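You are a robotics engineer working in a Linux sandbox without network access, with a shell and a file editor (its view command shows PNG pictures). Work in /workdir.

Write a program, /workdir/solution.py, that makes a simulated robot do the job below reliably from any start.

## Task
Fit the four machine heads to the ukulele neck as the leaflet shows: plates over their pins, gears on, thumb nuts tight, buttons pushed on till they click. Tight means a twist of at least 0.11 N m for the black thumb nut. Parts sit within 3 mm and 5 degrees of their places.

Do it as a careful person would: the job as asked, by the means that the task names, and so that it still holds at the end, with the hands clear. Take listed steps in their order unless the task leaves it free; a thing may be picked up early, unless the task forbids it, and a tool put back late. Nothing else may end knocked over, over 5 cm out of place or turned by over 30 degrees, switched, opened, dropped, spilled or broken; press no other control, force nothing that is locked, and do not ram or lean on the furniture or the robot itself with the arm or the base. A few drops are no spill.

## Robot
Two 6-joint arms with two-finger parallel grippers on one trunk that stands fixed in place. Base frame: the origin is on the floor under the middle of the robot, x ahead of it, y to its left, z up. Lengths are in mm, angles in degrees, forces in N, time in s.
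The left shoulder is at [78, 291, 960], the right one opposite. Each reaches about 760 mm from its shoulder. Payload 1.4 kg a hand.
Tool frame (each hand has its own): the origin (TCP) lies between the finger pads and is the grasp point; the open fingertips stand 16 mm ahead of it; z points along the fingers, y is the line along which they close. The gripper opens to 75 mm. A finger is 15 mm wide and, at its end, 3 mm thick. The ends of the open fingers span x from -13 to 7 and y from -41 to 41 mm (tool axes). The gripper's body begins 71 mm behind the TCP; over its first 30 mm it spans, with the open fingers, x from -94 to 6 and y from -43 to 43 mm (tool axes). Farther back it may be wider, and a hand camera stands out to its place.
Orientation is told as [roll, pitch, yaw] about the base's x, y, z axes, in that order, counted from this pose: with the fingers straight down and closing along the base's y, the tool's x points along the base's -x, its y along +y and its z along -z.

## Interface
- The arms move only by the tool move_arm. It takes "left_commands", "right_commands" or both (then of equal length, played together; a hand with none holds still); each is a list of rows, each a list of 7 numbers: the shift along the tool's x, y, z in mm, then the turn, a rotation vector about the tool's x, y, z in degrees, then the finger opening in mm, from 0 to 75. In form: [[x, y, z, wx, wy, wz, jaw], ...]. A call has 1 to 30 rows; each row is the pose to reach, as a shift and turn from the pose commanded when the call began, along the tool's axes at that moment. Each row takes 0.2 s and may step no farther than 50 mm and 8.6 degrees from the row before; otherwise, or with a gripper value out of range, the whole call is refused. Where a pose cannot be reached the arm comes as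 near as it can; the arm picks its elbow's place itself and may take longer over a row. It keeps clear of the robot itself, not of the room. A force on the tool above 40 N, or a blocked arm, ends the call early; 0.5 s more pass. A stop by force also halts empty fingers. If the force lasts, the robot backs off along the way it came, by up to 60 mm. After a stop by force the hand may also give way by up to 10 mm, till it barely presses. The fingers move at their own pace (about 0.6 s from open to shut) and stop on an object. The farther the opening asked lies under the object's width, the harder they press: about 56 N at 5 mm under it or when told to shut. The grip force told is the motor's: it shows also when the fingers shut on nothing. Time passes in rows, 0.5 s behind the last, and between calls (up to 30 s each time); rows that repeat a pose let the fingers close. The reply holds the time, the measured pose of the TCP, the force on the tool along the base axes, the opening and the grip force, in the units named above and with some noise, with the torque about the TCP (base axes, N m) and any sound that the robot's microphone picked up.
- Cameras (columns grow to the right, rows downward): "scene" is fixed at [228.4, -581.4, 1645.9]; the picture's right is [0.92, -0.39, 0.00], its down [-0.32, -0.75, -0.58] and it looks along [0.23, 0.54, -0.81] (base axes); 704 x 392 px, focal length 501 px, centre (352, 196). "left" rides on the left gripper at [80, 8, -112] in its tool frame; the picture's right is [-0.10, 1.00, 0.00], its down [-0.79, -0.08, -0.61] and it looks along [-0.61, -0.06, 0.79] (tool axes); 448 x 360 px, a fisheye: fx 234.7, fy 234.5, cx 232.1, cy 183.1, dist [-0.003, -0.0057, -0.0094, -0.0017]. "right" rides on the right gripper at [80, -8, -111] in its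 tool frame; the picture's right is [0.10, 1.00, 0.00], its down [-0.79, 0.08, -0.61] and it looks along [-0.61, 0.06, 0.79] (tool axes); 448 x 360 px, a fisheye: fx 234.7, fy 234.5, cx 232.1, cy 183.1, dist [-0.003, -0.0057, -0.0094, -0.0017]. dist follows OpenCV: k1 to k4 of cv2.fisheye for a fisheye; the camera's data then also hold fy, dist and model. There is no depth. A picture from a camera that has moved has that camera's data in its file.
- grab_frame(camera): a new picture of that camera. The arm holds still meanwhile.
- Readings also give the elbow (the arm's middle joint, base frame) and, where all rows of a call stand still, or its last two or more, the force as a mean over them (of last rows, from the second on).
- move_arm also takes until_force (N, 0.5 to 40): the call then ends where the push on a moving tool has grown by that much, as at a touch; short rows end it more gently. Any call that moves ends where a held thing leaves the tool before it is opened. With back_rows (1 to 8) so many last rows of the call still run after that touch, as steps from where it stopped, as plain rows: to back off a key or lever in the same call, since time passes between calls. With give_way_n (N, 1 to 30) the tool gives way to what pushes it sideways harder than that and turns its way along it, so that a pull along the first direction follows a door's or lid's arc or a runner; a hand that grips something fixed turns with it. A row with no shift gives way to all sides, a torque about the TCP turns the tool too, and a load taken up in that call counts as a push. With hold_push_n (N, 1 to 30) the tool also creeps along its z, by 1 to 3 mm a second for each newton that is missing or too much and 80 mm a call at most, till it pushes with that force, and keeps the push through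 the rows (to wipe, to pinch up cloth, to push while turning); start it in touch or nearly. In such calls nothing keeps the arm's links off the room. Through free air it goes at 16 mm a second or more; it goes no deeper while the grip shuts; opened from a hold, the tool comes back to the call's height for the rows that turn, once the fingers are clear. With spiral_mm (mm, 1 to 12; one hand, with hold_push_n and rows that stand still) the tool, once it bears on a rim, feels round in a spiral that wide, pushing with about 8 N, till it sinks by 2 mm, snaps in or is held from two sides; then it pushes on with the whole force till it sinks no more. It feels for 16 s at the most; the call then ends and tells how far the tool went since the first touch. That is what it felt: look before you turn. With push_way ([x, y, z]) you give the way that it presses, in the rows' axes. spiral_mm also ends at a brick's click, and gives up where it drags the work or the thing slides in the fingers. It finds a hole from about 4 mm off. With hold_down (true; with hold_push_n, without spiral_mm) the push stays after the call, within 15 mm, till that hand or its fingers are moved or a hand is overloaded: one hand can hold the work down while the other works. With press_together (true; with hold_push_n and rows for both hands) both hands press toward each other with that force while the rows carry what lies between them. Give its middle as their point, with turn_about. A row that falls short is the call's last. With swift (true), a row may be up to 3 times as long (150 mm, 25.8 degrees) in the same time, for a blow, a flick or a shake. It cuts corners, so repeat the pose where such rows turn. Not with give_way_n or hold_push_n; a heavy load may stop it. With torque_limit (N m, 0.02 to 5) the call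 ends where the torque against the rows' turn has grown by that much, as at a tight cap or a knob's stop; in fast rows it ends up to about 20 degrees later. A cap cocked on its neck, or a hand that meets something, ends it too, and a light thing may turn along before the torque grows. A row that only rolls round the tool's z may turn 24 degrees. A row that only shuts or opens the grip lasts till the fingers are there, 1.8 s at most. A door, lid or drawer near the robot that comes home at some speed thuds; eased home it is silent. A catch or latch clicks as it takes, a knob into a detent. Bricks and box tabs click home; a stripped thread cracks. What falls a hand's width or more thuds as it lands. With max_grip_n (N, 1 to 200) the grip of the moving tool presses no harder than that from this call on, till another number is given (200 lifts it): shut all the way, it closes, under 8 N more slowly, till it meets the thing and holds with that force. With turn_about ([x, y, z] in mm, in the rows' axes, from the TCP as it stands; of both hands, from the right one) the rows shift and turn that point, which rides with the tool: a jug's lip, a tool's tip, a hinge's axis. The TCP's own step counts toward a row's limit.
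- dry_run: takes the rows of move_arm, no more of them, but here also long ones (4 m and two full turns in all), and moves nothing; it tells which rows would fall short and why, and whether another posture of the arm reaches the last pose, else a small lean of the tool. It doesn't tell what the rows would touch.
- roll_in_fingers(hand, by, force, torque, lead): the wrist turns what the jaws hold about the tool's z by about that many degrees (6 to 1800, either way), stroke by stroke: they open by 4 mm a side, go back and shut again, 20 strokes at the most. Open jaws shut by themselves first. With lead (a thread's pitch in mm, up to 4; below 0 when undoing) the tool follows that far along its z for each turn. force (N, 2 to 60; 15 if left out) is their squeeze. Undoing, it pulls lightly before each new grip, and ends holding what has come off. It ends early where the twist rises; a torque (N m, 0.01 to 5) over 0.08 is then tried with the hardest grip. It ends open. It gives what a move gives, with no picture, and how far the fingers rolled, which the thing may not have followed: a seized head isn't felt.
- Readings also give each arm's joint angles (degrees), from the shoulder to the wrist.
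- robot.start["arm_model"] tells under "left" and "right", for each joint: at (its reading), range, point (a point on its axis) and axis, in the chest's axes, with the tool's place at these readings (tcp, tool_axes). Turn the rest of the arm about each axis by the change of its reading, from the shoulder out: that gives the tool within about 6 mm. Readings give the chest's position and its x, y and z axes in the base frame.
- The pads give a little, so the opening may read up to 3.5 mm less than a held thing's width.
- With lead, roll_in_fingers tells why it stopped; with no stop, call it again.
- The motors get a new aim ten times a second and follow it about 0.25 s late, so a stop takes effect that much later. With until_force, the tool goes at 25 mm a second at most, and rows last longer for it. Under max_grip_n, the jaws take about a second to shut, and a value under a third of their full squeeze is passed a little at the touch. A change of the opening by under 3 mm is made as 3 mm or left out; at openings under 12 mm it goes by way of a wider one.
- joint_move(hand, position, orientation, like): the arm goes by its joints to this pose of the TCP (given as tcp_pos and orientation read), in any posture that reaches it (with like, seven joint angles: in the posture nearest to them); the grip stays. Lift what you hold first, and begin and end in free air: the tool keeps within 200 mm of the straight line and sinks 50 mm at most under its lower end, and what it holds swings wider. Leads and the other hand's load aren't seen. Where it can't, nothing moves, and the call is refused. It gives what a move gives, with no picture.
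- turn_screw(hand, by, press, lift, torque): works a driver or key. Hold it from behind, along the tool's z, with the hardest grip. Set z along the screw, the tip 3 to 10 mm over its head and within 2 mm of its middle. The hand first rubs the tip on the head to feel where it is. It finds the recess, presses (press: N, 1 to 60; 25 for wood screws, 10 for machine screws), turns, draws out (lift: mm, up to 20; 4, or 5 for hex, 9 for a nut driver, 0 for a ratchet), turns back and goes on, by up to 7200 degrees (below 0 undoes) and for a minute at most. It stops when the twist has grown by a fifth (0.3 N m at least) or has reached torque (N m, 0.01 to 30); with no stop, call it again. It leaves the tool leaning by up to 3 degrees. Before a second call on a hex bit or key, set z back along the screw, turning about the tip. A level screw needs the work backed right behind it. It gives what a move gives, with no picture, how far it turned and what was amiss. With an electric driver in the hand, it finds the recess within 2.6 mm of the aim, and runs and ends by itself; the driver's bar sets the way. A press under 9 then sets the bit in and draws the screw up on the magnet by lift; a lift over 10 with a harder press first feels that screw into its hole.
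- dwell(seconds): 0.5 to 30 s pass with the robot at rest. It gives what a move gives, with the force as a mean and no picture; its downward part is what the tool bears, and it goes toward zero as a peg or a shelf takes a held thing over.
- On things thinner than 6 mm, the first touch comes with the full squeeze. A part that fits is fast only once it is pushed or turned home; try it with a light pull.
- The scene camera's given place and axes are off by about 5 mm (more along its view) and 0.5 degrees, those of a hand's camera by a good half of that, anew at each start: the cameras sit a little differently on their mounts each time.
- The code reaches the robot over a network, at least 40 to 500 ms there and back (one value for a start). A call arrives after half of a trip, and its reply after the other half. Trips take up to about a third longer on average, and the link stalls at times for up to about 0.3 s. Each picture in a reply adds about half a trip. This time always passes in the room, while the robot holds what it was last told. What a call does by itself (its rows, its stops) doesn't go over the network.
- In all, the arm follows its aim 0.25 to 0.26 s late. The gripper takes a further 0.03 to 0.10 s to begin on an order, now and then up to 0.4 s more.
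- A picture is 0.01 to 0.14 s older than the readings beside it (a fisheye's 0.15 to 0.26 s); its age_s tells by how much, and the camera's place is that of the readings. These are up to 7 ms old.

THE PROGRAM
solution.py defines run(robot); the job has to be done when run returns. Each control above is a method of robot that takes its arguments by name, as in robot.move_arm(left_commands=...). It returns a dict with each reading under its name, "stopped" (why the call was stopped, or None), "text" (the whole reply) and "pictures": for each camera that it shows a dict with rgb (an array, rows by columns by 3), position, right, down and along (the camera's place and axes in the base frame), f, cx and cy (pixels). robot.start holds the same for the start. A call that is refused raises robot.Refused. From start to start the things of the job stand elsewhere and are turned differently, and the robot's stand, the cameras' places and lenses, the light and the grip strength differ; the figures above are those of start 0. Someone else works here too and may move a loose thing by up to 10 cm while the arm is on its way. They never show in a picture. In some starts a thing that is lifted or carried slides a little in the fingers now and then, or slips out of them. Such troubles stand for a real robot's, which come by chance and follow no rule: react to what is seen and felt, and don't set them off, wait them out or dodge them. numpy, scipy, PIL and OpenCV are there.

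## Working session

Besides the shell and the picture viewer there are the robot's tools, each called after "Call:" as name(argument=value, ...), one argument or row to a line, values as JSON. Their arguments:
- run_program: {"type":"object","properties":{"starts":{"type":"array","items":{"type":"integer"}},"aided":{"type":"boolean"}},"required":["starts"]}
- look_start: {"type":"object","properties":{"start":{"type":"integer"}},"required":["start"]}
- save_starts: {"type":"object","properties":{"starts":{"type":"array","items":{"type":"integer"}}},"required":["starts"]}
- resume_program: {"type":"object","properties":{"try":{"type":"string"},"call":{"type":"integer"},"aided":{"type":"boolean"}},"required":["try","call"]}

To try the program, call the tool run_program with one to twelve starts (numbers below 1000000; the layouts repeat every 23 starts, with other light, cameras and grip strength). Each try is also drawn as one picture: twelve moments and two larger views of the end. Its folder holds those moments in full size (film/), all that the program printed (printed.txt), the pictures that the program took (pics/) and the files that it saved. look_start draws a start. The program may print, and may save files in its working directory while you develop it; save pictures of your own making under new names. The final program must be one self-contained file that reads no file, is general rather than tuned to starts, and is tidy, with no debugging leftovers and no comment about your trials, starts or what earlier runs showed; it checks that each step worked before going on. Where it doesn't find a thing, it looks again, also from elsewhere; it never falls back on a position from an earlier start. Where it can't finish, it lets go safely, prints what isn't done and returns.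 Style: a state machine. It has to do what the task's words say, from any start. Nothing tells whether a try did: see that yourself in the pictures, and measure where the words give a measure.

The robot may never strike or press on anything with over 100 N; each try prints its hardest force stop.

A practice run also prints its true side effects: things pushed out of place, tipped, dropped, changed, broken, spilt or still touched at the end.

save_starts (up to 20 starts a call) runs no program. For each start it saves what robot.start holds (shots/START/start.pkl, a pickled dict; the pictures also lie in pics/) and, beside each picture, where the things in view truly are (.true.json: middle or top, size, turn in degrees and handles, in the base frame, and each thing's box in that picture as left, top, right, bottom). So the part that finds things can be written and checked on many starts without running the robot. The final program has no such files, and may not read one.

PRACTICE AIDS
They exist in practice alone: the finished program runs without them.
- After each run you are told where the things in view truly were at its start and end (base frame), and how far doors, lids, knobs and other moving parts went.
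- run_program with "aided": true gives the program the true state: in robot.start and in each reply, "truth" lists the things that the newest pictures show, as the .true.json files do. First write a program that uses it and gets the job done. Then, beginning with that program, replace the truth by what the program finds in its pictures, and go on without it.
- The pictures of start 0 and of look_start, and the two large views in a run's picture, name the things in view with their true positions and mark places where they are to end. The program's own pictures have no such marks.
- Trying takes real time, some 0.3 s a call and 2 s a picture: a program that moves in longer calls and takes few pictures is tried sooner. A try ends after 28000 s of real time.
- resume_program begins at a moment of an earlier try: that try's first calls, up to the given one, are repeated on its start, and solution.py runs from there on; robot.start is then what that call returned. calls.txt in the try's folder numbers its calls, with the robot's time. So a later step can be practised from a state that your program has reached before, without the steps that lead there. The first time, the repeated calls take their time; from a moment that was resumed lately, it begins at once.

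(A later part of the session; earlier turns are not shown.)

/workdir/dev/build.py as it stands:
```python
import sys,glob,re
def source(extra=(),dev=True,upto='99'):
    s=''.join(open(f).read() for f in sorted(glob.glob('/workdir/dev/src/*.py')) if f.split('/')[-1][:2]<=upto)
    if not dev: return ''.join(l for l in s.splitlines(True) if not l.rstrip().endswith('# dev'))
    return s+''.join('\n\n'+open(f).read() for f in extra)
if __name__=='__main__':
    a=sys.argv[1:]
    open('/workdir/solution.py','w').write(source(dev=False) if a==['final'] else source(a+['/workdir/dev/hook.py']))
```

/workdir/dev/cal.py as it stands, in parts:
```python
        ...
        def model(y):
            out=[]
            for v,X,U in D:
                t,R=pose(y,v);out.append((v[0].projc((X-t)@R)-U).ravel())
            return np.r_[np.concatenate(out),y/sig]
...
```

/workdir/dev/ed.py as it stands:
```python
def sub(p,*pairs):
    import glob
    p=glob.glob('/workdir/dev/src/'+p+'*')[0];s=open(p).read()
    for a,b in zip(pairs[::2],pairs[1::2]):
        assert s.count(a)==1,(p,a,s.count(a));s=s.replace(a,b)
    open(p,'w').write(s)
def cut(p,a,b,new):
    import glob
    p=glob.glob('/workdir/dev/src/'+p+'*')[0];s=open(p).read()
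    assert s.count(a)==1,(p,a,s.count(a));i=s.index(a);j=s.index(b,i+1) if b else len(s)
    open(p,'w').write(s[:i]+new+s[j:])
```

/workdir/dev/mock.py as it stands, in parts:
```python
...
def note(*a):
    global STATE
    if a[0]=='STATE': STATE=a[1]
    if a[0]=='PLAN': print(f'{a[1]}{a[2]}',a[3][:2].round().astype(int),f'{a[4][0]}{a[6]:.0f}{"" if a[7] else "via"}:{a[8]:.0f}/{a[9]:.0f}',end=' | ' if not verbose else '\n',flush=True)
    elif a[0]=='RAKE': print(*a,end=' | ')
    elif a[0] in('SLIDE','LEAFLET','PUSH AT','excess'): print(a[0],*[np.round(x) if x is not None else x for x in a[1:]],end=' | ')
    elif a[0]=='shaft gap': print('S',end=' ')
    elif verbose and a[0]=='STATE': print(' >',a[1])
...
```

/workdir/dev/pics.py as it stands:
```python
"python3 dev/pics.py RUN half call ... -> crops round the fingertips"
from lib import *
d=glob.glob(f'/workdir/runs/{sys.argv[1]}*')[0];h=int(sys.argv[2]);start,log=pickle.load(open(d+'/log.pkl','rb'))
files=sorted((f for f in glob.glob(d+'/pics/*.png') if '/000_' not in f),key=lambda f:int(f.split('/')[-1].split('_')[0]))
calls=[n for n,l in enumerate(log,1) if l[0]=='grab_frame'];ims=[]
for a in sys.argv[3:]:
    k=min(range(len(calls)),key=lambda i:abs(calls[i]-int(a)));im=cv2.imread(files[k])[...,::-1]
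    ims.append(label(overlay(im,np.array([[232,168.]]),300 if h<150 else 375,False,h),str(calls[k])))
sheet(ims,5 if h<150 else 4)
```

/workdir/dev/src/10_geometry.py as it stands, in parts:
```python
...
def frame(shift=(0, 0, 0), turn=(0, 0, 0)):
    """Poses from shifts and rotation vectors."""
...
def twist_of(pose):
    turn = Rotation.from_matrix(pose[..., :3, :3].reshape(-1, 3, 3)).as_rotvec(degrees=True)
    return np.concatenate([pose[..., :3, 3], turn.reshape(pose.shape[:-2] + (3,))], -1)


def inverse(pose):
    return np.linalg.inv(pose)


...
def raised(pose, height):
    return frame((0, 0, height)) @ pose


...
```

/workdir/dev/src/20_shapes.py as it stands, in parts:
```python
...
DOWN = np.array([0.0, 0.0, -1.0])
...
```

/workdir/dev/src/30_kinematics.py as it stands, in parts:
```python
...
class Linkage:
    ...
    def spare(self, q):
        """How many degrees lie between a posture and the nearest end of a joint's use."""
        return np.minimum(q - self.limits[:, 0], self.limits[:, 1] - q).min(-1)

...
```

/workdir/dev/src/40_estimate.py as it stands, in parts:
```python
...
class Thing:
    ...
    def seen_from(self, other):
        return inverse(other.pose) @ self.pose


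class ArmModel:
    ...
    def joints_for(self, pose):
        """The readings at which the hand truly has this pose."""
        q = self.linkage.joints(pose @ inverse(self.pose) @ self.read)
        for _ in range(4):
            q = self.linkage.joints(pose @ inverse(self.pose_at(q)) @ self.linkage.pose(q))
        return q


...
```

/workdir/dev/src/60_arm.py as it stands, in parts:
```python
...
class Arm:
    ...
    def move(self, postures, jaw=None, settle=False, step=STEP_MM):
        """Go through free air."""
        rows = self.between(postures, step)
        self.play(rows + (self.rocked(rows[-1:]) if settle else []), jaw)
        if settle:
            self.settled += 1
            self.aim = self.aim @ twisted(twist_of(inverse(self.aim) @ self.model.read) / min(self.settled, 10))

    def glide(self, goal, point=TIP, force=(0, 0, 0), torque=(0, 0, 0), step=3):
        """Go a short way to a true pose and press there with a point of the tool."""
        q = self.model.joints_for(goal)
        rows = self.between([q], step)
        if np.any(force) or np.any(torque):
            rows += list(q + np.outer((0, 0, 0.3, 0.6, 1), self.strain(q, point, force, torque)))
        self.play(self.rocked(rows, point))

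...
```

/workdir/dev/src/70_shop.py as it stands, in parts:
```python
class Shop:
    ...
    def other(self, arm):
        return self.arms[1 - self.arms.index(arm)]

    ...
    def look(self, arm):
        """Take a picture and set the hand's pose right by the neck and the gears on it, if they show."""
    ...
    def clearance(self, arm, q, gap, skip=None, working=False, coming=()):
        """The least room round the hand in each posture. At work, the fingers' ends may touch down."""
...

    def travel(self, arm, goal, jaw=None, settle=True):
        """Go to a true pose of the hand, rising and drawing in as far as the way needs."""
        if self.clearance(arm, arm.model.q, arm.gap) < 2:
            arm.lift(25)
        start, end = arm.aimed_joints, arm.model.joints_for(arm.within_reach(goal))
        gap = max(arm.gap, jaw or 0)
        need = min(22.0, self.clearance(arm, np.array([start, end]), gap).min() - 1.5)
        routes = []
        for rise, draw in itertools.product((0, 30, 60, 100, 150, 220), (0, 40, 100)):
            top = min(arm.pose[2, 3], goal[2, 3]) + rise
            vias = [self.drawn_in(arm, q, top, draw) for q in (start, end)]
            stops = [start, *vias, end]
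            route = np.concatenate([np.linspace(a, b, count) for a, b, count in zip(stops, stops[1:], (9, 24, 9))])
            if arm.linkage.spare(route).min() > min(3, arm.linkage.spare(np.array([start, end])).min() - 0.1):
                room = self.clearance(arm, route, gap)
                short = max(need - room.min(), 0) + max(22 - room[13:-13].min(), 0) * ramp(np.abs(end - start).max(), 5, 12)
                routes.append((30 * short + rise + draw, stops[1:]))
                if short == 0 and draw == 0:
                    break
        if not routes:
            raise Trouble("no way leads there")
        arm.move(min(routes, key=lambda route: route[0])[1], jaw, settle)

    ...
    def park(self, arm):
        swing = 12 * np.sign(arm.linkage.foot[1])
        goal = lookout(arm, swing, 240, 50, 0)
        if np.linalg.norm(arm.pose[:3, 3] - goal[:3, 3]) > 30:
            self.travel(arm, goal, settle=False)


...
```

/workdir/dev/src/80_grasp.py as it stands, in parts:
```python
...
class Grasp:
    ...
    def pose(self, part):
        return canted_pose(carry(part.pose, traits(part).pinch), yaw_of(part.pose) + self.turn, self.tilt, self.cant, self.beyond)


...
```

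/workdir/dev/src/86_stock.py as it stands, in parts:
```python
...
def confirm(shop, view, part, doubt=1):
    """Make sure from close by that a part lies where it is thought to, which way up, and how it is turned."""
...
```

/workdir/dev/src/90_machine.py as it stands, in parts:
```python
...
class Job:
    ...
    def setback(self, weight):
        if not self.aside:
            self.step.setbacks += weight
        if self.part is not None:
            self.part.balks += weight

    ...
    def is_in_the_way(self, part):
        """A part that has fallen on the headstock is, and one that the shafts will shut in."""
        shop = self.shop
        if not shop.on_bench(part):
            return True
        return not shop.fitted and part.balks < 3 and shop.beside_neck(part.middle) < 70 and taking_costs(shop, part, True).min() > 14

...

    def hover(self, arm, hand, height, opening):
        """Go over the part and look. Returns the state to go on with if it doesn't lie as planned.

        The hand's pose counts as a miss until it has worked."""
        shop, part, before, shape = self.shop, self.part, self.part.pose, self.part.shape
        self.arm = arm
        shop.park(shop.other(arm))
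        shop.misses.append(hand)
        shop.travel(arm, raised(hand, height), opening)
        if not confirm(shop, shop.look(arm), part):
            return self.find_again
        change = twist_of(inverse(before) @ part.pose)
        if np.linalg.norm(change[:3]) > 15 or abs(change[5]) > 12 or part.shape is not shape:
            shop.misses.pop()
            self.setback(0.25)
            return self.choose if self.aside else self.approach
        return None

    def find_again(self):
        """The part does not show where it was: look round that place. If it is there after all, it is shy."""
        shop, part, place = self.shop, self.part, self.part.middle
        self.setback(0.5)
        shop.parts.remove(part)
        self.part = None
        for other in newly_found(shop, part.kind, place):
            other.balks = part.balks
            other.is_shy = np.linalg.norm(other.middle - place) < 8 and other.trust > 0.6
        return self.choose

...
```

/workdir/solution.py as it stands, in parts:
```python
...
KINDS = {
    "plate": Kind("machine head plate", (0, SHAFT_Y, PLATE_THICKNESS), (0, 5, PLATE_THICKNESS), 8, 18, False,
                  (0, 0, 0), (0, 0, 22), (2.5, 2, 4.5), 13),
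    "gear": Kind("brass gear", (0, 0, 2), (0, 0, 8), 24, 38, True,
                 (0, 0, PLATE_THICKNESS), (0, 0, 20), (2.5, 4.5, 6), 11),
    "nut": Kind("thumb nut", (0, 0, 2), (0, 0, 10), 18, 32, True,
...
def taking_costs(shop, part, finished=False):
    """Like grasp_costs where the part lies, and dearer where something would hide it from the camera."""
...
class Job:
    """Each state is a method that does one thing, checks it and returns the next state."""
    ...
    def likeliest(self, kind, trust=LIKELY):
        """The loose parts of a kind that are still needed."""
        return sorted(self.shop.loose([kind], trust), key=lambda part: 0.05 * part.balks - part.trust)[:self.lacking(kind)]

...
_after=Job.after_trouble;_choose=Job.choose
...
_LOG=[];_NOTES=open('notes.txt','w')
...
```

```bash
cd /workdir && python3 dev/pics.py 037_start44 170 62 64 87 826 847 893 && cat dev/src/85_skills.py | sed -n 1,110p
```

```text
# ------------------------------------------------------------------------------------- skills

ON_BENCH = np.array([3, 3, 0, 0, 0, 8.0])
ON_HEADSTOCK = np.array([1.2, 1.2, 0.8, 3, 3, 5])
AS_TAKEN = np.array([0.8, 0.4, 0.4, 0.8, 0.8, 1.5])
IN_HAND = {"plate": np.array([2.5, 1, 2.5, 5, 8, 5]), "gear": np.array([2.5, 1, 2.5, 3, 8, 0]),
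           "nut": np.array([2.5, 1, 2.5, 1, 2.5, 0]), "button": np.array([2.5, 1, 2.5, 3, 8, 5])}
ON_SEAT = np.array([0.4, 0.4, 0.3, 0.5, 0.5, 1.5])
ON_PIN = np.array([0.5, 0.5, 0.2, 0.2, 0.2, 2.5])
OFF_SEAT = np.array([2, 2, 5, 5, 5, 5.0])


class Missing(Trouble):
    """A part is not where it was last seen."""


def slack_of(part, slack):
    """An upright round part's turn about its own axis doesn't show."""
    return slack * (1, 1, 1, 1, 1, not traits(part).is_round)


def lying_doubt(shop, part):
    return slack_of(part, ON_BENCH if shop.on_bench(part) else ON_HEADSTOCK)


def lay(shop, part, pose, doubt):
    """From now on the part lies near this pose: flat on the bench, or as it has fallen on the headstock."""
    part.parent, part.local = shop.bench, inverse(shop.bench.pose) @ pose
    if not shop.on_headstock(carry(pose, part.shape.middle)):
        part.local = flat(*part.local[:2, 3], 0, yaw_of(part.local))
    shop.belief.reset(part, np.zeros(6))
    shop.belief.loosen(part, doubt * lying_doubt(shop, part))


def hand_for(arm, pose):
    """The hand's pose that gives its part this pose."""
    return pose @ inverse(arm.held.seen_from(arm.model))


def touch_down(shop, arm, pose, level):
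    """Lower the fingers' ends on to something at a level over the bench, and learn the hand's height."""
    toe = TOES[carry(pose, TOES)[:, 2].argmin()] - (0, (arm.gap / 2 + 2) * np.clip(10 * pose[2, 1], -1, 1), 0)
    for _ in range(3):
        arm.glide(pose, toe, 2.5 * DOWN)
        if arm.model.pose_at(arm.aimed_joints)[2, 3] < arm.pose[2, 3] - 1.5 or arm.force[2] > 1.5:
            break
        pose = raised(pose, -3)
    above = carry(arm.pose, toe)[2] - shop.bench.pose[2, 3] - level
    if above > 4.5:
        raise Trouble("the fingers came down on top of something")
    shop.note_touch(arm.model, toe, shop.bench, level)


def pick(shop, part, grasp):
    arm, kind, lies_low = grasp.arm, traits(part), shop.on_bench(part)
    height = max(part.shape.corners[:, 2].max() + 3, 15)
    arm.move([arm.model.joints_for(raised(grasp.pose(part), height - kind.pinch[2]))], grasp.opening, settle=True)
    view = shop.look(arm)
    seen = lies_low and shop.measure(view, part, slack=lying_doubt(shop, part)) or shop.measure(view, part, 0.25)
    if not seen and shop.shows(view, part) and not part.is_shy:
        raise Missing(f"the {kind.name} has gone")
    if lies_low:
        level = PLATE_THICKNESS * (part.kind == "plate")
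        touch_down(shop, arm, raised(grasp.pose(part), level - kind.pinch[2]), level)
    arm.glide(grasp.pose(part))
    note("pick off", twist_of(inverse(grasp.pose(part)) @ arm.pose))  # dev
    if grasp.opening < kind.opening and np.linalg.norm(carry(arm.pose, TIP) - carry(grasp.pose(part), TIP)) > 3.5:
        raise Trouble(f"the fingers do not get round the {kind.name}")
    arm.set_jaw(kind.width + 4, kind.width - 1, 0, 0, 0)
    note("gap", arm.gap, arm.reply[arm.side + "_finger_force"])  # dev
    if not -4 < arm.gap - kind.width < 2.5:
        raise Trouble(f"the fingers did not close on the {kind.name}")
    take_over(arm, part, grasp)


def take_over(arm, part, grasp):
    """The part is in the fingers: they have centred it and turned it square."""
    kind, hand = traits(part), arm.pose
    pinch = carry(part.pose, kind.pinch)
    pinch -= hand[:3, 1] * ((pinch - hand[:3, 3]) @ hand[:3, 1])
    heading = np.degrees(np.arctan2(-hand[0, 1], hand[1, 1]))
    pose = flat(*pinch, heading) @ spin(0, grasp.cant) @ spin(2, 0 if kind.is_round else -grasp.turn) @ frame(-np.array(kind.pinch))
    arm.held, arm.hold = part, inverse(hand) @ pose
    part.put(arm.model, arm.hold, slack_of(part, AS_TAKEN))


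def lift_off(shop, arm):
    """Lift the held part, slanting away from the neck if it lies close beside it."""
    shifts, part = np.pad(circle(10), ((0, 0), (0, 1))), arm.held
    room = shop.beside_neck(carry(part.pose, part.shape.dots) + shifts[:, None]).min(1)
    away = shifts[room.argmax()] * (room.max() < 16 and not shop.on_headstock(part.middle))
    arm.move([arm.model.joints_for(arm.within_reach(frame(away - rise * DOWN) @ arm.pose)) for rise in (15, HOVER)], step=12)


def check_hold(shop, arm):
    """Look at the held part, and at the neck if it shows. Returns the view."""
    part = arm.held
    if not holds(arm):
        raise Missing(f"the {KINDS[part.kind].name} has slipped out")
    view = shop.look(arm)
    if part.kind == "plate":
        shop.measure(view, part, 0.4, 10, IN_HAND[part.kind])
    else:
        # Gloss and round flanks mislead every picture alike, so these must not add up against how the part was taken.
        part.put(arm.model, arm.hold, slack_of(part, AS_TAKEN))
        as_taken, shifted = (0.55, 0.92) if part.kind == "button" else (0.4, 0.78)
        if not shop.measure(view, part, as_taken, 10) and shop.measure(view, part, shifted, 10, IN_HAND[part.kind]):
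            arm.hold = part.seen_from(arm.model)
```

View /workdir/out/m.png

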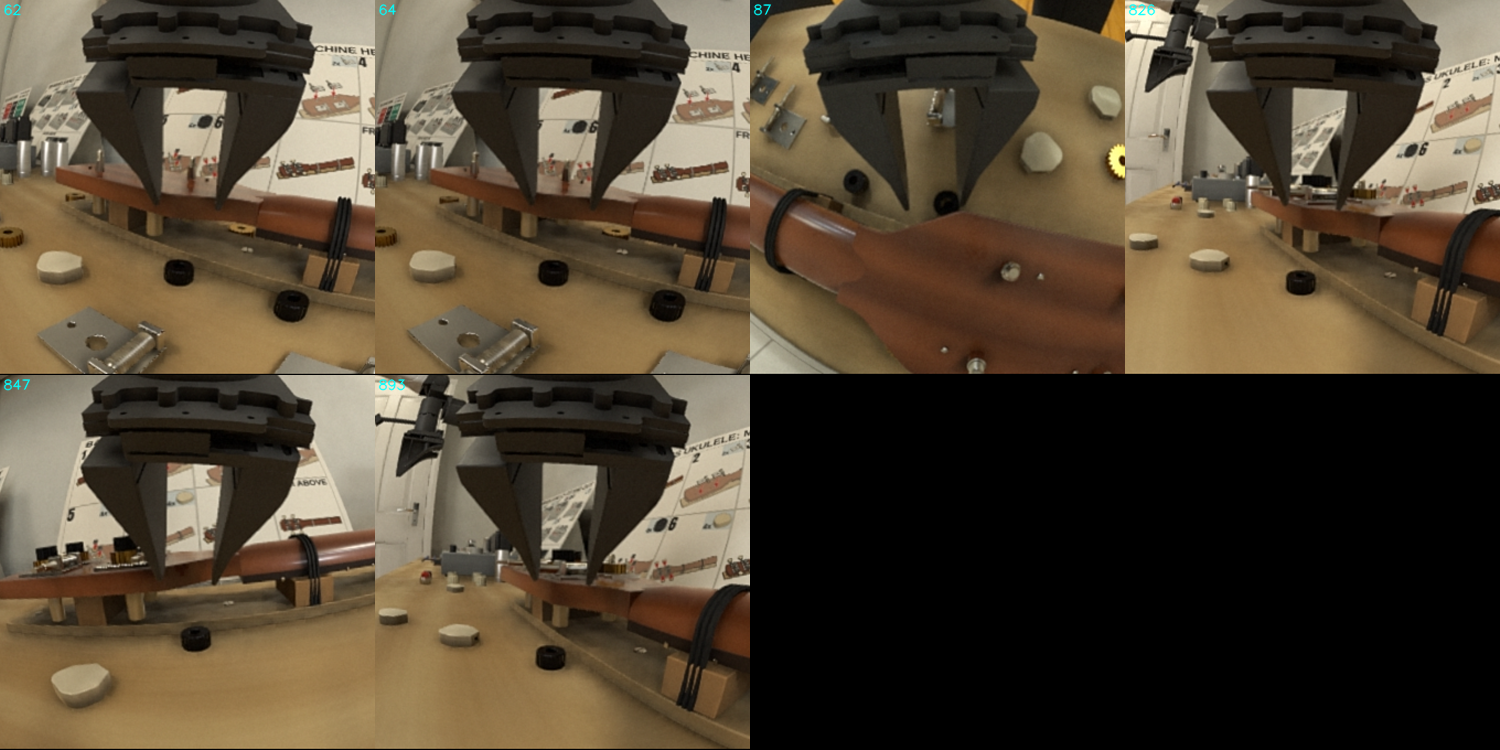

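```bash
cd /workdir && for r in 39 40 42; do echo == $r; grep "PLAN\|TROUBLE\|FOUND\|SLIDE\|RAKE\|excess\|LEAFLET\|straighten" runs/037_start$r/notes.txt | cut -c1-150; done
```

```text
== 39
[73 t=251] FOUND
[90 t=310] FOUND ('gear', 0.69, 365.0, 30.0)
[110 t=377] FOUND ('gear', 0.81, 253.0, -149.0) ('gear', 0.8, 319.0, 178.0) ('gear', 0.67, 673.0, 144.0) ('gear', 0.65, 365.0, 29.0)
[130 t=447] FOUND ('gear', 0.93, 318.0, 180.0) ('gear', 0.85, 251.0, -149.0) ('gear', 0.8, 674.0, 146.0) ('gear', 0.66, 365.0, 30.0)
[130 t=447] PLAN plate 0 [364.86 -52.07 743.79] right 0.0 40.0 True 10.69 5.55 [425.82  -7.01 787.45] 0 0
[150 t=520] PLAN plate 1 [ 322.23 -342.36  746.49] right 0.0 10.0 True 6.31 2.3 [424.24 -76.09 790.2 ] 0 0
[171 t=576] PLAN plate 2 [ 326.84 -131.14  746.57] right 0.0 10.0 False 15.37 2.3 [254.13  25.78 740.42] 0 0
[186 t=620] PLAN plate 2 [248.72  14.84 746.37] left 180.0 10.0 True 6.77 2.3 [470.44  -9.28 790.11] 0 0
[214 t=694] PLAN plate 3 [ 267.24 -259.43  747.4 ] right 0.0 -5.0 False 16.75 3.22 [ 336.77 -141.83  741.25] 0 0
[230 t=743] PLAN plate 3 [ 330.17 -132.19  747.56] right 180.0 10.0 True 6.32 2.3 [469.93 -76.86 791.27] 0 0
[251 t=797] PLAN gear 0 [318.03 180.12 744.63] left 30.0 10.0 True 5.5 2.3 [425.52 -10.16 792.45] 0 0
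[290 t=914] FOUND ('gear', 0.73, 365.0, 28.0)
[306 t=970] FOUND ('gear', 0.88, 365.0, 27.0) ('gear', 0.72, 425.0, -9.0)
[306 t=970] PLAN gear aside [425.17  -9.22 797.29] right 75.0 5.0 False 15.19 3.3 [273.    27.   739.75] 0 0
[322 t=1020] PLAN gear 0 [ 251.28 -148.62  743.86] left 255.0 10.0 True 5.5 2.3 [425.45  -9.74 791.68] 0 0
[345 t=1079] PLAN gear 1 [365.23  27.39 743.84] right 135.0 5.0 True 6.05 2.75 [424.75 -77.71 791.68] 0 0
[368 t=1147] PLAN gear 2 [673.93 146.2  744.04] left 0.0 40.0 True 10.35 4.96 [471.35 -10.2  791.92] 0 0
[395 t=1228] PLAN gear 3 [273.28  27.92 743.66] right 75.0 10.0 True 5.63 2.32 [470.66 -77.93 791.54] 0 0
[418 t=1290] PLAN nut 0 [323.52  98.84 744.84] left 0.0 10.0 True 4.6 2.3 [425.14  -9.73 799.73] 0 0
[500 t=1553] PLAN nut 1 [391.84 143.65 744.31] left 0.0 15.0 True 5.61 2.72 [424.63 -77.8  799.23] 0 0
[601 t=1820] PLAN nut 2 [524.29 160.11 744.34] left 0.0 15.0 True 5.43 2.72 [471.25 -10.29 799.29] 0 0
[685 t=2087] PLAN nut 3 [ 388.6  -233.74  744.5 ] right 0.0 35.0 True 9.41 5.03 [470.59 -78.23 799.48] 0 0
[797 t=2392] PLAN button 0 [302.26 -20.67 744.7 ] right 0.0 0.0 True 5.9 2.8 [381.04 -25.88 792.18] 0 0
[822 t=2464] PLAN button 1 [249.53  80.66 744.78] right 0.0 -15.0 True 14.24 4.28 [380.65 -93.83 792.26] 0 0
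[846 t=2529] PLAN button 2 [267.41 141.01 744.78] left 180.0 25.0 True 16.14 10.08 [514.64   6.26 792.25] 0 0
[878 t=2625] PLAN button 3 [278.83 -74.53 745.06] left 180.0 5.0 False 18.82 4.93 [378.    90.   740.61] 0 0
[894 t=2676] PLAN button 3 [378.02  91.62 745.13] right 180.0 20.0 True 7.51 3.13 [514.73 -60.28 792.61] 0 0
== 40
[56 t=165] PLAN nut aside [485.94 -24.66 739.77] left 0.0 35.0 False 20.74 5.47 [384.   -78.   734.77] 0 0
[72 t=239] PLAN plate 0 [ 406.77 -287.11  742.43] right 0.0 20.0 True 7.22 3.13 [532.59 -11.79 786.16] 0 0
[97 t=299] PLAN plate 1 [ 454.34 -365.72  742.07] right 0.0 20.0 True 8.5 3.18 [531.22 -80.84 785.77] 0 0
[121 t=356] PLAN plate 2 [ 398.34 -214.03  741.5 ] right 0.0 10.0 False 26.28 4.72 [ 440.   -255.75  735.35] 0 0
[136 t=398] PLAN plate 2 [ 444.14 -266.4   741.81] right 180.0 35.0 True 14.95 4.44 [578.07 -14.37 785.52] 0 0
[147 t=425] TROUBLE the right arm ended early: stopped in row 3 (right hand): the held thing left the tool; the commanded pose is now the measured one
[155 t=448] FOUND ('plate', 0.79, 453.0, -123.0) ('plate', 0.75, 477.0, -247.0)
[155 t=448] PLAN plate 2 [ 477.07 -246.63  742.62] right 180.0 35.0 True 15.84 5.34 [577.73 -13.43 786.33] 0 0
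[180 t=511] SLIDE [ 452.63 -122.56  742.62] 57.28 [ -0. -70.   0.] [-4.45 -4.45  0.  ]
[180 t=511] SLIDE [ 452.63 -122.56  742.62] 57.28 [ -0. -70.   0.] [-4.45 -4.45  0.  ]
[190 t=570] FOUND ('plate', 0.8, 454.0, -121.0)
[190 t=570] PLAN plate 3 [ 454.25 -121.47  742.64] right 0.0 35.0 False 40.72 21.07 [ 443.05 -255.1   736.49] 0 0
[205 t=619] PLAN plate 3 [ 444.65 -267.27  743.12] right 180.0 25.0 True 11.64 4.82 [576.3  -81.09 786.86] 0 0
[231 t=682] PLAN gear 0 [446.57 116.98 741.12] left 0.0 30.0 True 8.75 3.97 [531.66 -11.72 788.97] 0 0
[243 t=716] TROUBLE the left arm ended early: stopped in row 11 (left hand): the held thing left the tool; the commanded pose is now the measured one
[251 t=736] FOUND ('gear', 0.99, 455.0, 83.0) ('gear', 0.9, 332.0, 53.0)
[251 t=736] PLAN gear 0 [ 370.8  -131.19  740.9 ] left 0.0 30.0 True 8.75 3.97 [531.97 -11.89 788.78] 0 0
[275 t=794] PLAN gear 1 [331.55  52.6  740.88] right 0.0 15.0 True 6.51 2.72 [530.87 -80.03 788.75] 0 0
[319 t=898] PLAN gear 2 [650.79 151.56 740.89] left 15.0 40.0 True 13.87 4.8 [578.14 -12.83 788.78] 0 0
[345 t=970] PLAN gear 3 [454.7   83.33 740.83] right 15.0 30.0 True 10.25 3.97 [576.91 -81.21 788.75] 0 0
[370 t=1032] PLAN nut 0 [339.21 -87.1  742.05] right 0.0 20.0 True 6.7 3.13 [532.36 -12.19 797.  ] 0 0
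[440 t=1250] STATE straighten
[446 t=1268] straighten off [ 2.22 -0.62  0.71  0.07  0.03 -0.06]
[492 t=1398] PLAN nut 1 [380.4  189.75 742.37] right 45.0 30.0 True 7.93 3.97 [530.83 -80.25 797.36] 0 0
[540 t=1558] STATE straighten
[547 t=1577] straighten off [-0.66 -0.41 -0.82  0.12 -0.07  0.21]
[592 t=1708] PLAN nut 2 [589.22  90.86 742.1 ] left 300.0 35.0 True 8.99 4.38 [578.05 -13.28 797.09] 0 0
[685 t=2001] STATE straighten
[692 t=2023] straighten off [ 0.79 -1.23  0.15  0.22 -0.08  0.04]
[732 t=2128] PLAN nut 3 [383.54 -79.52 742.71] right 0.0 25.0 True 7.1 3.55 [576.38 -81.31 797.75] 0 0
[790 t=2304] STATE straighten
[796 t=2320] straighten off [ 1.22  0.28 -0.26  0.01 -0.   -0.12]
[851 t=2471] PLAN button 0 [370.71 -22.74 742.25] right 0.0 10.0 True 4.79 2.3 [488.27 -29.04 789.73] 0 0
[875 t=2535] PLAN button 1 [403.31  44.   742.44] right 0.0 10.0 True 4.78 2.48 [485.99 -96.42 789.94] 0 0
[900 t=2603] PLAN button 2 [390.77 131.74 742.55] left 0.0 10.0 False 21.41 2.3 [342.  -30.  738.1] 0 0
[916 t=2649] PLAN button 2 [344.14 -29.25 742.75] left 180.0 45.0 True 12.26 5.27 [622.04   1.38 790.29] 0 0
[946 t=2736] PLAN button 3 [430.72  -8.6  742.91] left 0.0 30.0 False 22.43 4.26 [342.   -30.   738.46] 0 0
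[961 t=2778] PLAN button 3 [344.74 -29.27 742.97] right 180.0 40.0 True 10.21 4.8 [619.27 -64.2  790.55] 0 0
== 42
[71 t=266] FOUND ('gear', 0.73, 348.0, -43.0) ('gear', 0.7, 512.0, -132.0)
[88 t=324] FOUND ('gear', 0.78, 346.0, -42.0) ('gear', 0.75, 511.0, -131.0)
[88 t=324] PLAN gear aside [ 510.65 -131.24  746.15] right 0.0 10.0 False 25.81 14.91 [327.   -90.   742.15] 0 0
[106 t=400] FOUND ('gear', 0.58, 510.0, -132.0)
[106 t=400] PLAN gear aside [ 509.79 -131.67  747.68] right 0.0 12.0 False 14.52 14.52 nip 0.0 1.5
[122 t=470] FOUND ('gear', 0.64, 510.0, -132.0)
[122 t=470] PLAN gear aside [ 509.9  -131.98  748.32] right 277.5 -6.0 False 16.69 16.69 nip -10.0 3.0
[127 t=501] TROUBLE the fingers came down on top of something
[145 t=560] FOUND ('gear', 0.76, 510.0, -131.0)
[145 t=560] PLAN gear aside [ 510.04 -130.69  748.27] right 105.0 32.0 False 20.35 20.35 nip 5.0 0.0
[159 t=616] PLAN plate 0 [ 319.44 -180.79  750.23] right 0.0 10.0 True 5.19 2.3 [419.2  -57.96 793.99] 0 0
[180 t=670] PLAN plate 1 [ 325.88 -400.09  749.56] right 0.0 10.0 True 6.33 2.32 [ 418.48 -126.41  793.38] 0 0
[200 t=724] PLAN plate 2 [ 318.46 -256.21  749.81] right 0.0 10.0 False 14.92 2.3 [ 308.23 -155.17  743.66] 0 0
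[216 t=773] PLAN plate 2 [ 314.18 -165.1   749.7 ] right 180.0 10.0 True 6.32 2.3 [464.93 -59.45 793.53] 0 0
[236 t=828] PLAN plate 3 [ 269.3  -324.1   749.59] right 0.0 -10.0 False 17.58 3.63 [ 308.23 -155.17  743.44] 0 0
[252 t=878] PLAN plate 3 [ 313.93 -164.66  749.81] right 180.0 10.0 True 6.32 2.3 [ 464.07 -126.91  793.66] 0 0
[272 t=933] PLAN gear 0 [411.67  87.8  747.62] left 0.0 10.0 True 6.11 2.3 [418.19 -57.6  795.56] 0 0
[293 t=994] PLAN gear 1 [345.86 -42.18 746.47] right 120.0 10.0 True 5.61 2.45 [ 417.77 -125.8   794.46] 0 0
[315 t=1061] PLAN gear 2 [ 210.97 -155.74  746.62] right 300.0 -30.0 True 12.96 5.86 [464.54 -58.4  794.63] 0 0
[341 t=1133] PLAN gear 3 [325.81 -90.67 746.23] right 15.0 5.0 True 5.87 2.57 [ 463.87 -126.37  794.26] 0 0
[360 t=1182] PLAN nut 0 [338.87  24.3  747.21] right 0.0 10.0 True 4.6 2.3 [419.15 -58.25 802.22] 0 0
[371 t=1213] TROUBLE the right arm ended early: stopped in row 7 (right hand): the held thing left the tool; the commanded pose is now the measured on
[388 t=1271] FOUND ('nut', 1.0, 361.0, -55.0) ('nut', 0.9, 379.0, -144.0)
[388 t=1271] PLAN nut 0 [303.29 107.79 747.42] right 45.0 10.0 True 4.6 2.3 [419.17 -58.38 802.47] 0 0
[494 t=1573] PLAN nut 1 [514.18  91.46 747.03] left 0.0 25.0 True 7.11 3.55 [ 418.35 -126.3   802.06] 0 0
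[565 t=1787] STATE straighten
[572 t=1808] straighten off [ 0.32 -0.44  0.62  0.1   0.13  0.09]
[612 t=1918] PLAN nut 2 [ 368.32 -115.27  746.41] left 330.0 35.0 True 11.96 7.46 [465.16 -58.92 801.51] 0 0
[633 t=1998] FOUND ('nut', 0.98, 361.0, -53.0) ('nut', 0.87, 380.0, -142.0)
[649 t=2052] FOUND ('nut', 0.98, 361.0, -54.0) ('nut', 0.96, 379.0, -142.0)
[649 t=2052] PLAN nut 2 [361.15 -53.61 746.81] right 135.0 -5.0 True 7.47 4.09 [465.16 -58.93 801.92] 0 0
[757 t=2350] PLAN nut 3 [ 379.4  -142.27  746.76] left 195.0 -12.0 False 9.4 9.4 nip 0.0 3.0
[776 t=2445] FOUND ('nut', 0.85, 380.0, -144.0)
[776 t=2445] PLAN nut 3 [ 380.3  -143.58  746.46] right 0.0 38.0 False 10.72 10.72 nip 0.0 -3.0
[791 t=2513] PLAN nut 3 [344.42 -53.39 746.24] right 150.0 5.0 True 4.84 2.46 [ 464.26 -126.88  801.42] 0 0
[859 t=2718] STATE straighten
[866 t=2738] straighten off [-0.35  0.54  0.05  0.01  0.08  0.03]
[880 t=2780] STATE straighten
[887 t=2800] straighten off [-0.46  0.65  0.27 -0.05  0.02  0.01]
[919 t=2882] PLAN button 0 [354.25  78.44 745.58] right 0.0 10.0 True 4.6 2.3 [374.58 -73.73 793.28] 0 0
[943 t=2953] PLAN button 1 [274.21  22.55 745.6 ] right 0.0 -5.0 True 8.58 4.62 [ 374.52 -141.98  793.26] 0 0
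[968 t=3024] PLAN button 2 [264.91 -98.22 745.62] left 180.0 15.0 False 16.5 3.51 [351.    42.   741.17] 0 0
[986 t=3082] PLAN button 2 [349.38  43.01 745.7 ] right 180.0 20.0 True 6.27 3.13 [509.61 -44.35 793.4 ] 0 0
[1016 t=3168] PLAN button 3 [268.31 -34.39 745.73] left 180.0 10.0 False 20.34 9.25 [309.     0.   741.28] 0 0
[1034 t=3227] PLAN button 3 [308.4    0.65 745.8 ] right 180.0 10.0 True 4.79 2.3 [ 508.29 -109.76  793.48] 0 0
```

```bash
cd /workdir && sed -n 110,260p dev/src/85_skills.py; cat dev/x_cramp.py; cat dev/mock.py | head -80
```

```text
            arm.hold = part.seen_from(arm.model)
    return view


def holds(arm):
    return arm.held is not None and arm.gap > KINDS[arm.held.kind].width - 5


def let_go(shop, arm, parent, opening):
    part, arm.held = arm.held, None
    if part is not None:
        part.hand_over(parent)
    q = arm.model.q
    arm.play([q] * 5, [arm.jaw, arm.jaw, opening, opening, opening], max_grip_n=200)
    arm.lift(18)


def set_down(shop, arm, goal):
    """Lay the held part on the bench."""
    part = arm.held
    shop.travel(arm, hand_for(arm, raised(goal, 25)))
    check_hold(shop, arm)
    arm.glide(hand_for(arm, goal), carry(part.seen_from(arm.model), traits(part).pinch), 3 * DOWN, step=4)
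    note("set down at", part.seen_from(shop.bench)[2, 3], arm.force)  # dev
    let_go(shop, arm, shop.bench, traits(part).opening)
    doubt, part.shape = 2 if part.is_tipped else 0.5, SHAPES[part.kind]
    lay(shop, part, part.pose, doubt)


def offset(shop, part, home):
    """The part's twist from its home, which is told in the neck's frame."""
    return twist_of(inverse(home) @ part.seen_from(shop.neck))


def line_up(shop, arm, goal):
    """Bring the held part to a pose in the neck's frame, looking and correcting."""
    for attempt in range(4):
        view = check_hold(shop, arm)
        off = offset(shop, arm.held, goal)
        note("line up", off)  # dev
        if view.anchored and attempt and np.linalg.norm(off[:3]) < 1.8:
            return
        hand = hand_for(arm, shop.neck.pose @ goal)
        if np.linalg.norm(off[3:]) > 15 or arm.linkage.spare(arm.model.joints_for(hand)) < 1:
            raise Trouble("the part has shifted too far in the fingers")
        arm.glide(hand)


def lower(shop, arm, home, height, force=0, aside=(0, 0)):
    """Bring the held part to a height over its home and press. Returns the height that it gets to."""
    point = arm.held.seen_from(arm.model)[:3, 3]
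    arm.glide(hand_for(arm, shop.neck.pose @ flat(*aside, height) @ home), point, force * DOWN)
    note("lower", height, force, offset(shop, arm.held, home), arm.force)  # dev
    return offset(shop, arm.held, home)[2]


def ring(count, radius):
    """Places to try, the first in the middle, then ever farther out."""
    turns = np.arange(count)
    return radius * np.sqrt(turns / (count - 1))[:, None] * np.c_[np.cos(2.4 * turns), np.sin(2.4 * turns)]


def thread(shop, arm, home):
    """Get the held part's hole over the tip of its post, lifting off and looking again where it misses."""
    kind = KINDS[arm.held.kind]
    for attempt, aside in enumerate(ring(7, 2.5)):
        if kind.rest:
            caught = feel_post(shop, arm, home, aside, (-1) ** attempt)
        else:
            caught = lower(shop, arm, home, kind.threaded, 0, aside) < kind.threaded + 2.5
        if caught:
            return
        lower(shop, arm, home, kind.entry[2] - 1)
        check_hold(shop, arm)
    raise Trouble(f"the {kind.name} misses its post")


def feel_post(shop, arm, home, aside, way):
    """A nut takes in no more than the post's point.

    Whether that already holds it, or else it rests lower at a place than with its face on the post."""
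    kind, beside = KINDS["nut"], 6 * way * unit((inverse(shop.neck.pose) @ arm.pose)[:2, 1])
    if lower(shop, arm, home, kind.entry[2], 0, beside) < 9 and np.linalg.norm(offset(shop, arm.held, home)[:2]) < 3.2:
        return lower(shop, arm, home, kind.threaded, 2) < 9
    top = lower(shop, arm, home, kind.threaded + 1, 3, beside)
    lower(shop, arm, home, max(top + 2.5, kind.entry[2] - 2), 0, aside)
    return 0.8 < top - lower(shop, arm, home, top - 1.8, 3, aside) < 4.5


def work_down(shop, arm, home, height, attempt, lean=6, press=2.0, drag=2.5):
    """Coax the held part past what it has caught on at a height."""
    angle = 2.4 * attempt
    way = arm.pose[:3, 1] * np.cos(angle) + np.cross(arm.pose[:3, 1], DOWN) * np.sin(angle)
    goal = hand_for(arm, shop.neck.pose @ raised(home, height))
    arm.coax(goal, arm.held.seen_from(arm.model)[:3, 3], press * DOWN, drag * way, lean, True)
    note("coax", attempt, offset(shop, arm.held, home), arm.force)  # dev
    return offset(shop, arm.held, home)[2]


def sink(shop, arm, home):
    """Get the held part past the shoulder of its post and down to its home."""
    kind = KINDS[arm.held.kind]
    shoulder = SHOULDER - kind.home[2]
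    height = lower(shop, arm, home, shoulder - 3.5)
    for attempt in range(6):
        if height < shoulder - 2:
            return lower(shop, arm, home, 0, 3)
        height = work_down(shop, arm, home, shoulder - 1, attempt)
    raise Trouble(f"the {kind.name} does not go down its post")


def draw_off(shop, arm, home):
    """Draw the held part back the way it went on. False if it is fast."""
    entry = np.array(KINDS[arm.held.kind].entry)
    way = (shop.neck.pose @ home)[:3, :3] @ unit(entry)
    for _ in range(2):
        left = np.linalg.norm(entry) + 4 - offset(shop, arm.held, home)[:3] @ unit(entry)
        if left < 4:
            return True
        arm.glide(arm.within_reach(frame(left * way) @ arm.pose), arm.held.seen_from(arm.model)[:3, 3])
    return offset(shop, arm.held, home)[:3] @ unit(entry) > np.linalg.norm(entry) - 4


def sits_well(shop, part, home):
    off = offset(shop, part, home)
    note("AFTER", part.kind, off)  # dev
    errors = np.linalg.norm(off[:2]), off[2] - KINDS[part.kind].rest, np.linalg.norm(slack_of(part, off)[3:])
    return np.less(errors, KINDS[part.kind].leeway).all()


def inspect(shop, arm, part, home):
    """Whether a part that was let go at its home sits there, as seen from here or else from elsewhere."""
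    for attempt, arm in enumerate((arm, arm, shop.other(arm))):
        if attempt:
            shop.park(shop.other(arm))
            choices = (viewpoints(shop, arm, carry(shop.neck.pose, share * home[:3, 3]), (150, 180), 95)[0] for share in (1, 0, -1))
            poses = next(filter(len, choices), None)
            if poses is None:
                continue
            shop.travel(arm, poses[shop.random.integers(len(poses))], 50)
        part.put(shop.neck, raised(home, KINDS[part.kind].rest), slack_of(part, ON_SEAT))
        view, support = shop.look(arm), 0.6 if part.kind == "nut" else 0.44
        if view.anchored and shop.measure(view, part, support, slack=slack_of(part, OFF_SEAT)) and sits_well(shop, part, home):
            return True
    return False
_choose=Job.choose;_after=Job.after_trouble
def after_trouble(self,state):
    self.n=getattr(self,'n',0)+1
    return self.report if self.n>4 else _after(self,state)
def choose(self):
    shop=self.shop
    if _LOG[-1][2].get('t',0)>900: return self.finish
    if self.pushes_left: return self.make_room
    parts=[(taking_costs(shop,p).min(),p) for k in ('gear','nut') for p in self.likeliest(k) if p.balks<5]
    parts=[(min(c,50)+(p.kind=='nut')*-1,p) for c,p in parts if c>15]
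    if not parts: return self.finish
    self.part=min(parts,key=lambda a:a[0])[1];self.aside=True;self.step=self.steps[self.part.kind,0]
    return self.approach
Job.choose=choose;Job.after_trouble=after_trouble
"state machine on a kinematic fake robot with stubbed vision: catches slips of the pen and planning dead ends"
import lib,sys,random
from lib import *
L=int(sys.argv[1]);P=float(sys.argv[2]) if len(sys.argv)>2 else 0;verbose=len(sys.argv)>3
rnd=random.Random(L)
shop=load_shop(L)
if L==0:
    for k,xy in (('gear',(595,-108)),('nut',(592,35))):
        p=Thing(shop.belief,k,SHAPES[k],shop.bench,flat(*xy),np.zeros(6));p.trust=.8;shop.parts.append(p)
real=[p for k in KINDS for p in sorted(shop.loose([k]),key=lambda p:-p.trust)[:4]]
class Fake:
    class Refused(Exception): pass
    def __init__(s): s.start=shop.robot.start;s.r={k:v for k,v in s.start.items() if k!='pictures'};s.r['stopped']=None;s.rows=0;s.pose={a:read_pose(s.start,a) for a in SIDES};s.strokes=0
    def move_arm(s,**k):
        side='left' if 'left_commands' in k else 'right';rows=np.array(k[side+'_commands']);s.rows+=len(rows)+4
        s.pose[side]=p=s.pose[side]@twisted(rows[-1,:6]);r=dict(s.r)
        r[side+'_tcp_pos']=p[:3,3];r[side+'_orientation']=Rotation.from_matrix((p@spin(1,-180))[:3,:3]).as_euler('xyz',degrees=True)
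        r[side+'_finger_gap']=max(rows[-1,6],KINDS[job.part.kind].width-1.5) if job.part is not None and STATE not in('slide_out','make_room') else rows[-1,6]
        r[side+'_wrist_torque']=[0,0,.3 if STATE=='tighten' or job.turner and job.turner.turned>2200 else 0];r['heard']='snap';r[side+'_force']=[0,0,2.];r['stopped']='force' if rnd.random()<P/25 else None
        if r['stopped'] and rnd.random()<.3: r[side+'_finger_gap']=0
        s.r=r;return r
robot=Fake();shop.robot=robot
for a in shop.arms: a.robot=robot
job=Job.__new__(Job);lib.Shop=lambda r:shop;Job.__init__(job,robot)
STATE=''
def note(*a):
    global STATE
    if a[0]=='STATE': STATE=a[1]
    if a[0]=='PLAN': print(f'{a[1]}{a[2]}',a[3][:2].round().astype(int),f'{a[4][0]}{a[6]:.0f}{"" if a[7] else "via"}:{a[8]:.0f}/{a[9]:.0f}',end=' | ' if not verbose else '\n',flush=True)
    elif a[0]=='RAKE': print(*a,end=' | ')
    elif a[0] in('SLIDE','LEAFLET','PUSH AT','excess'): print(a[0],*[np.round(x) if x is not None else x for x in a[1:]],end=' | ')
    elif a[0]=='shaft gap': print('S',end=' ')
    elif verbose and a[0]=='STATE': print(' >',a[1])
lib.note=note
class V: anchored=True
lib.survey=lambda s:None;lib.take_stock=lambda *a:[]
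type(shop).look=lambda s,arm:V()
type(shop).measure=lambda s,*a,**k:rnd.random()>P
type(shop).shows=lambda s,*a:True
type(shop).note_touch=lambda *a:None
lib.confirm=lambda s,v,p,d=1:rnd.random()>P
def look_round(s,kinds,c,reach,enough):
    found=[p for p in s.loose(kinds,.5)];enough(found);return found
lib.look_round=look_round
def newly_found(s,kind,place):
    back=[p for p in real if p not in s.parts and p.kind==kind];s.parts+=back;return back
lib.newly_found=newly_found
def sight(s):
    s.nut.local=s.seat@frame((0,0,10+max(6-s.turned/360,0)));s.plate.put(shop.neck,s.seat@spin(2,3*(s.pauses==0)),ON_PIN)
NutTurner.sight=sight
lib.Heights=lambda s:s.heights
ButtonPusher.is_captive=(lambda f:lambda s:f(s) or True)(ButtonPusher.is_captive)
Arm.strain=lambda s,*a:np.zeros(6)
t=time.time();print('LAYOUT',L);job.run();print(f'sim {robot.rows*.2:.0f} cpu {time.time()-t:.0f}')
```

```bash
cd /workdir && grep -n "def raised" -A4 dev/src/10_geometry.py && grep -n "def flat" -A5 dev/src/10_geometry.py && cat dev/ed.py && python3 - <<'E'
import sys;sys.path.insert(0,'dev')
from ed import *
cut('90','    def hover(self','    def find_again','''    def hover(self, arm, hand, height, opening):
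        """Go over the part and look. Returns the state to go on with if it doesn't lie as planned.

        Into a tight place the hand sinks slowly, after a look from above. Its pose counts as a miss until it has worked."""
        shop, part, before, shape = self.shop, self.part, self.part.pose, self.part.shape
        self.arm, goal, seen = arm, raised(hand, height), False
        shop.park(shop.other(arm))
        shop.misses.append(hand)
        rise = shop.roomy_rise(arm, goal, opening)
        shop.travel(arm, raised(goal, rise), opening)
        for sinks in (False, True)[:1 + bool(rise)]:
            if sinks:
                arm.glide(frame((part.pose - before)[:3, 3]) @ goal, step=5)
            seen |= confirm(shop, shop.look(arm), part)
            change = twist_of(inverse(before) @ part.pose)
            if seen and (np.linalg.norm(change[:3]) > 15 or abs(change[5]) > 12 or part.shape is not shape):
                shop.misses.pop()
                self.setback(0.25)
                return self.choose if self.aside else self.approach
        return None if seen else self.find_again

''')
sub('90','part.balks < 3 and shop.beside_neck','part.balks < 6 and shop.beside_neck')
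sub('70','''    def travel(self, arm, goal''','''    def roomy_rise(self, arm, goal, gap):
        """How far above a pose the hand has room enough to come in at speed."""
        rises = np.arange(0, 61, 10)
        q = arm.model.joints_for(raised(goal, rises))
        return rises[np.argmax((arm.linkage.spare(q) > 2) * (100 + np.minimum(self.clearance(arm, q, gap), 18)) - rises / 20)]

    def travel(self, arm, goal''')
sub('85','''    arm.move([arm.model.joints_for(raised(grasp.pose(part), height - kind.pinch[2]))], grasp.opening, settle=True)''','''    arm.glide(raised(grasp.pose(part), height - kind.pinch[2]), step=5)''')
E
```

```text
63:def raised(pose, height):
64-    return frame((0, 0, height)) @ pose
65-
66-
67-def leaned(pose, point, ahead, behind, angle):
47:def flat(x, y, z=0.0, yaw=0.0):
48-    return frame((x, y, z), (0, 0, yaw))
49-
50-
51-def yaw_of(pose):
52-    return np.degrees(np.arctan2(pose[..., 1, 0] - pose[..., 0, 1], pose[..., 0, 0] + pose[..., 1, 1]))
def sub(p,*pairs):
    import glob
    p=glob.glob('/workdir/dev/src/'+p+'*')[0];s=open(p).read()
    for a,b in zip(pairs[::2],pairs[1::2]):
        assert s.count(a)==1,(p,a,s.count(a));s=s.replace(a,b)
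    open(p,'w').write(s)
def cut(p,a,b,new):
    import glob
    p=glob.glob('/workdir/dev/src/'+p+'*')[0];s=open(p).read()
    assert s.count(a)==1,(p,a,s.count(a));i=s.index(a);j=s.index(b,i+1) if b else len(s)
    open(p,'w').write(s[:i]+new+s[j:])
```

```bash
cd /workdir && python3 - <<'E'
import sys;sys.path.insert(0,'dev')
from ed import *
cut('90','    def hover(self','    def find_again','''    def hover(self, arm, hand, height, opening):
        """Go over the part and look. Returns the state to go on with if it doesn't lie as planned.

        Into a tight place the hand sinks slowly, after a look from above. Its pose counts as a miss until it has worked."""
        shop, part, self.arm = self.shop, self.part, arm
        before, shape, goal = part.seen_from(shop.neck), part.shape, inverse(shop.neck.pose) @ raised(hand, height)

        def has_shifted():
            change = twist_of(inverse(before) @ part.seen_from(shop.neck))
            return np.linalg.norm(change[:3]) > (5 if rise else 15) or abs(change[5]) > 12 or part.shape is not shape

        shop.park(shop.other(arm))
        shop.misses.append(hand)
        rise = shop.roomy_rise(arm, raised(hand, height), opening)
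        note("rise", rise) if rise else 0  # dev
        shop.travel(arm, raised(hand, height + rise), opening)
        seen = confirm(shop, shop.look(arm), part)
        if rise and not has_shifted():
            arm.glide(shop.neck.pose @ goal, step=5)
            seen |= confirm(shop, shop.look(arm), part)
        if not seen:
            return self.find_again
        if has_shifted():
            shop.misses.pop()
            self.setback(0.25)
            return self.choose if self.aside else self.approach
        return None

''')
sub('70','q = arm.model.joints_for(raised(goal, rises))','q = arm.model.joints_for(frame(np.outer(rises, -DOWN)) @ goal)')
E
sed -i "s/elif a\[0\] in('SLIDE'/elif a[0] in('rise','SLIDE'/" dev/mock.py
(timeout 500 python3 dev/mock.py 21 > /tmp/m21.txt 2>&1 &) ; timeout 500 python3 dev/mock.py 19 2>&1 | tail -5; sleep 20; cat /tmp/m21.txt
```

```text
LAYOUT 19
gearaside [ 508 -136] r10via:25/14 | rise 20 | plate0 [ 321 -401] r10:5/2 | plate1 [ 315 -259] r10:6/2 | plate2 [ 265 -325] r-10via:18/4 | plate2 [ 333 -279] r10:6/2 | plate3 [ 318 -182] r10via:16/3 | plate3 [ 333 -240] r10:6/2 | gear0 [409  86] l10:6/2 | gear1 [343 -44] r10:5/2 | gear2 [321 -90] r10:6/2 | gear3 [ 209 -157] r-30:13/6 | nut0 [302 106] r10:5/2 | S nut1 [512  90] l25:7/4 | S nut2 [338  24] r10:5/2 | S nut3 [ 367 -117] r35:11/7 | rise 30 | S button0 [353  77] r10:5/2 | button1 [271  22] r-10:9/4 | button2 [263 -98] l20via:17/3 | rise 40 | button2 [351  42] r20:6/3 | button3 [266 -34] l10via:22/11 | rise 60 | button3 [309   0] r10:5/2 | All four machine heads are fitted.
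sim 2107 cpu 50
LAYOUT 21
nutaside [ 487 -119] r45via:22/7 | rise 30 | SLIDE [ 588. -121.  742.] 21.0 [ 18. -68.   0.] [4. 4. 0.] | rise 30 | gearaside [ 606 -189] r20via:29/15 | plate0 [ 413 -354] r20:7/3 | plate1 [ 404 -134] r10:8/3 | plate2 [ 451 -285] r20via:22/3 | plate2 [387 114] l30:12/4 | plate3 [ 428 -213] r5via:22/6 | plate3 [ 384 -300] r25:10/4 | gear0 [ 318 -202] l25:8/4 | gear1 [427  -3] r10:6/2 | gear2 [543  82] l35:13/5 | rise 20 | gear3 [354  45] r25:10/4 | nut0 [427  53] r20:6/3 | S nut1 [321   9] r15:5/3 | S nut2 [641 136] l30:9/5 | S nut3 [ 491 -187] r45:12/6 | rise 30 | S button0 [380 -19] r10:5/2 | button1 [ 327 -108] r10:5/2 | button2 [449 162] l10via:20/2 | button2 [363 -90] l40:11/5 | 
```

```bash
cd /workdir && cat > dev/x_aside.py <<'E'
_choose=Job.choose;_after=Job.after_trouble
def after_trouble(self,state):
    self.n=getattr(self,'n',0)+1
    return self.report if self.n>5 else _after(self,state)
def choose(self):
    shop=self.shop
    if _LOG[-1][2].get('t',0)>800: return self.finish
    nxt=_choose(self)
    if nxt==self.make_room or self.aside: return nxt
    parts=[(taking_costs(shop,p).min(),p) for k in KINDS for p in self.likeliest(k) if p.balks<5 and not hasattr(p,'tried')]
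    parts=[(min(c,50),p) for c,p in parts if c>12]
    if not parts: return self.finish
    self.part=max(parts,key=lambda a:a[0])[1];self.aside=True;self.step=self.steps[self.part.kind,0]
    return self.approach
Job.choose=choose;Job.after_trouble=after_trouble
E
cp -r dev/src bak/src_038 && python3 dev/build.py dev/x_aside.py && python3 -m py_compile solution.py
```

```text
(no output)
```

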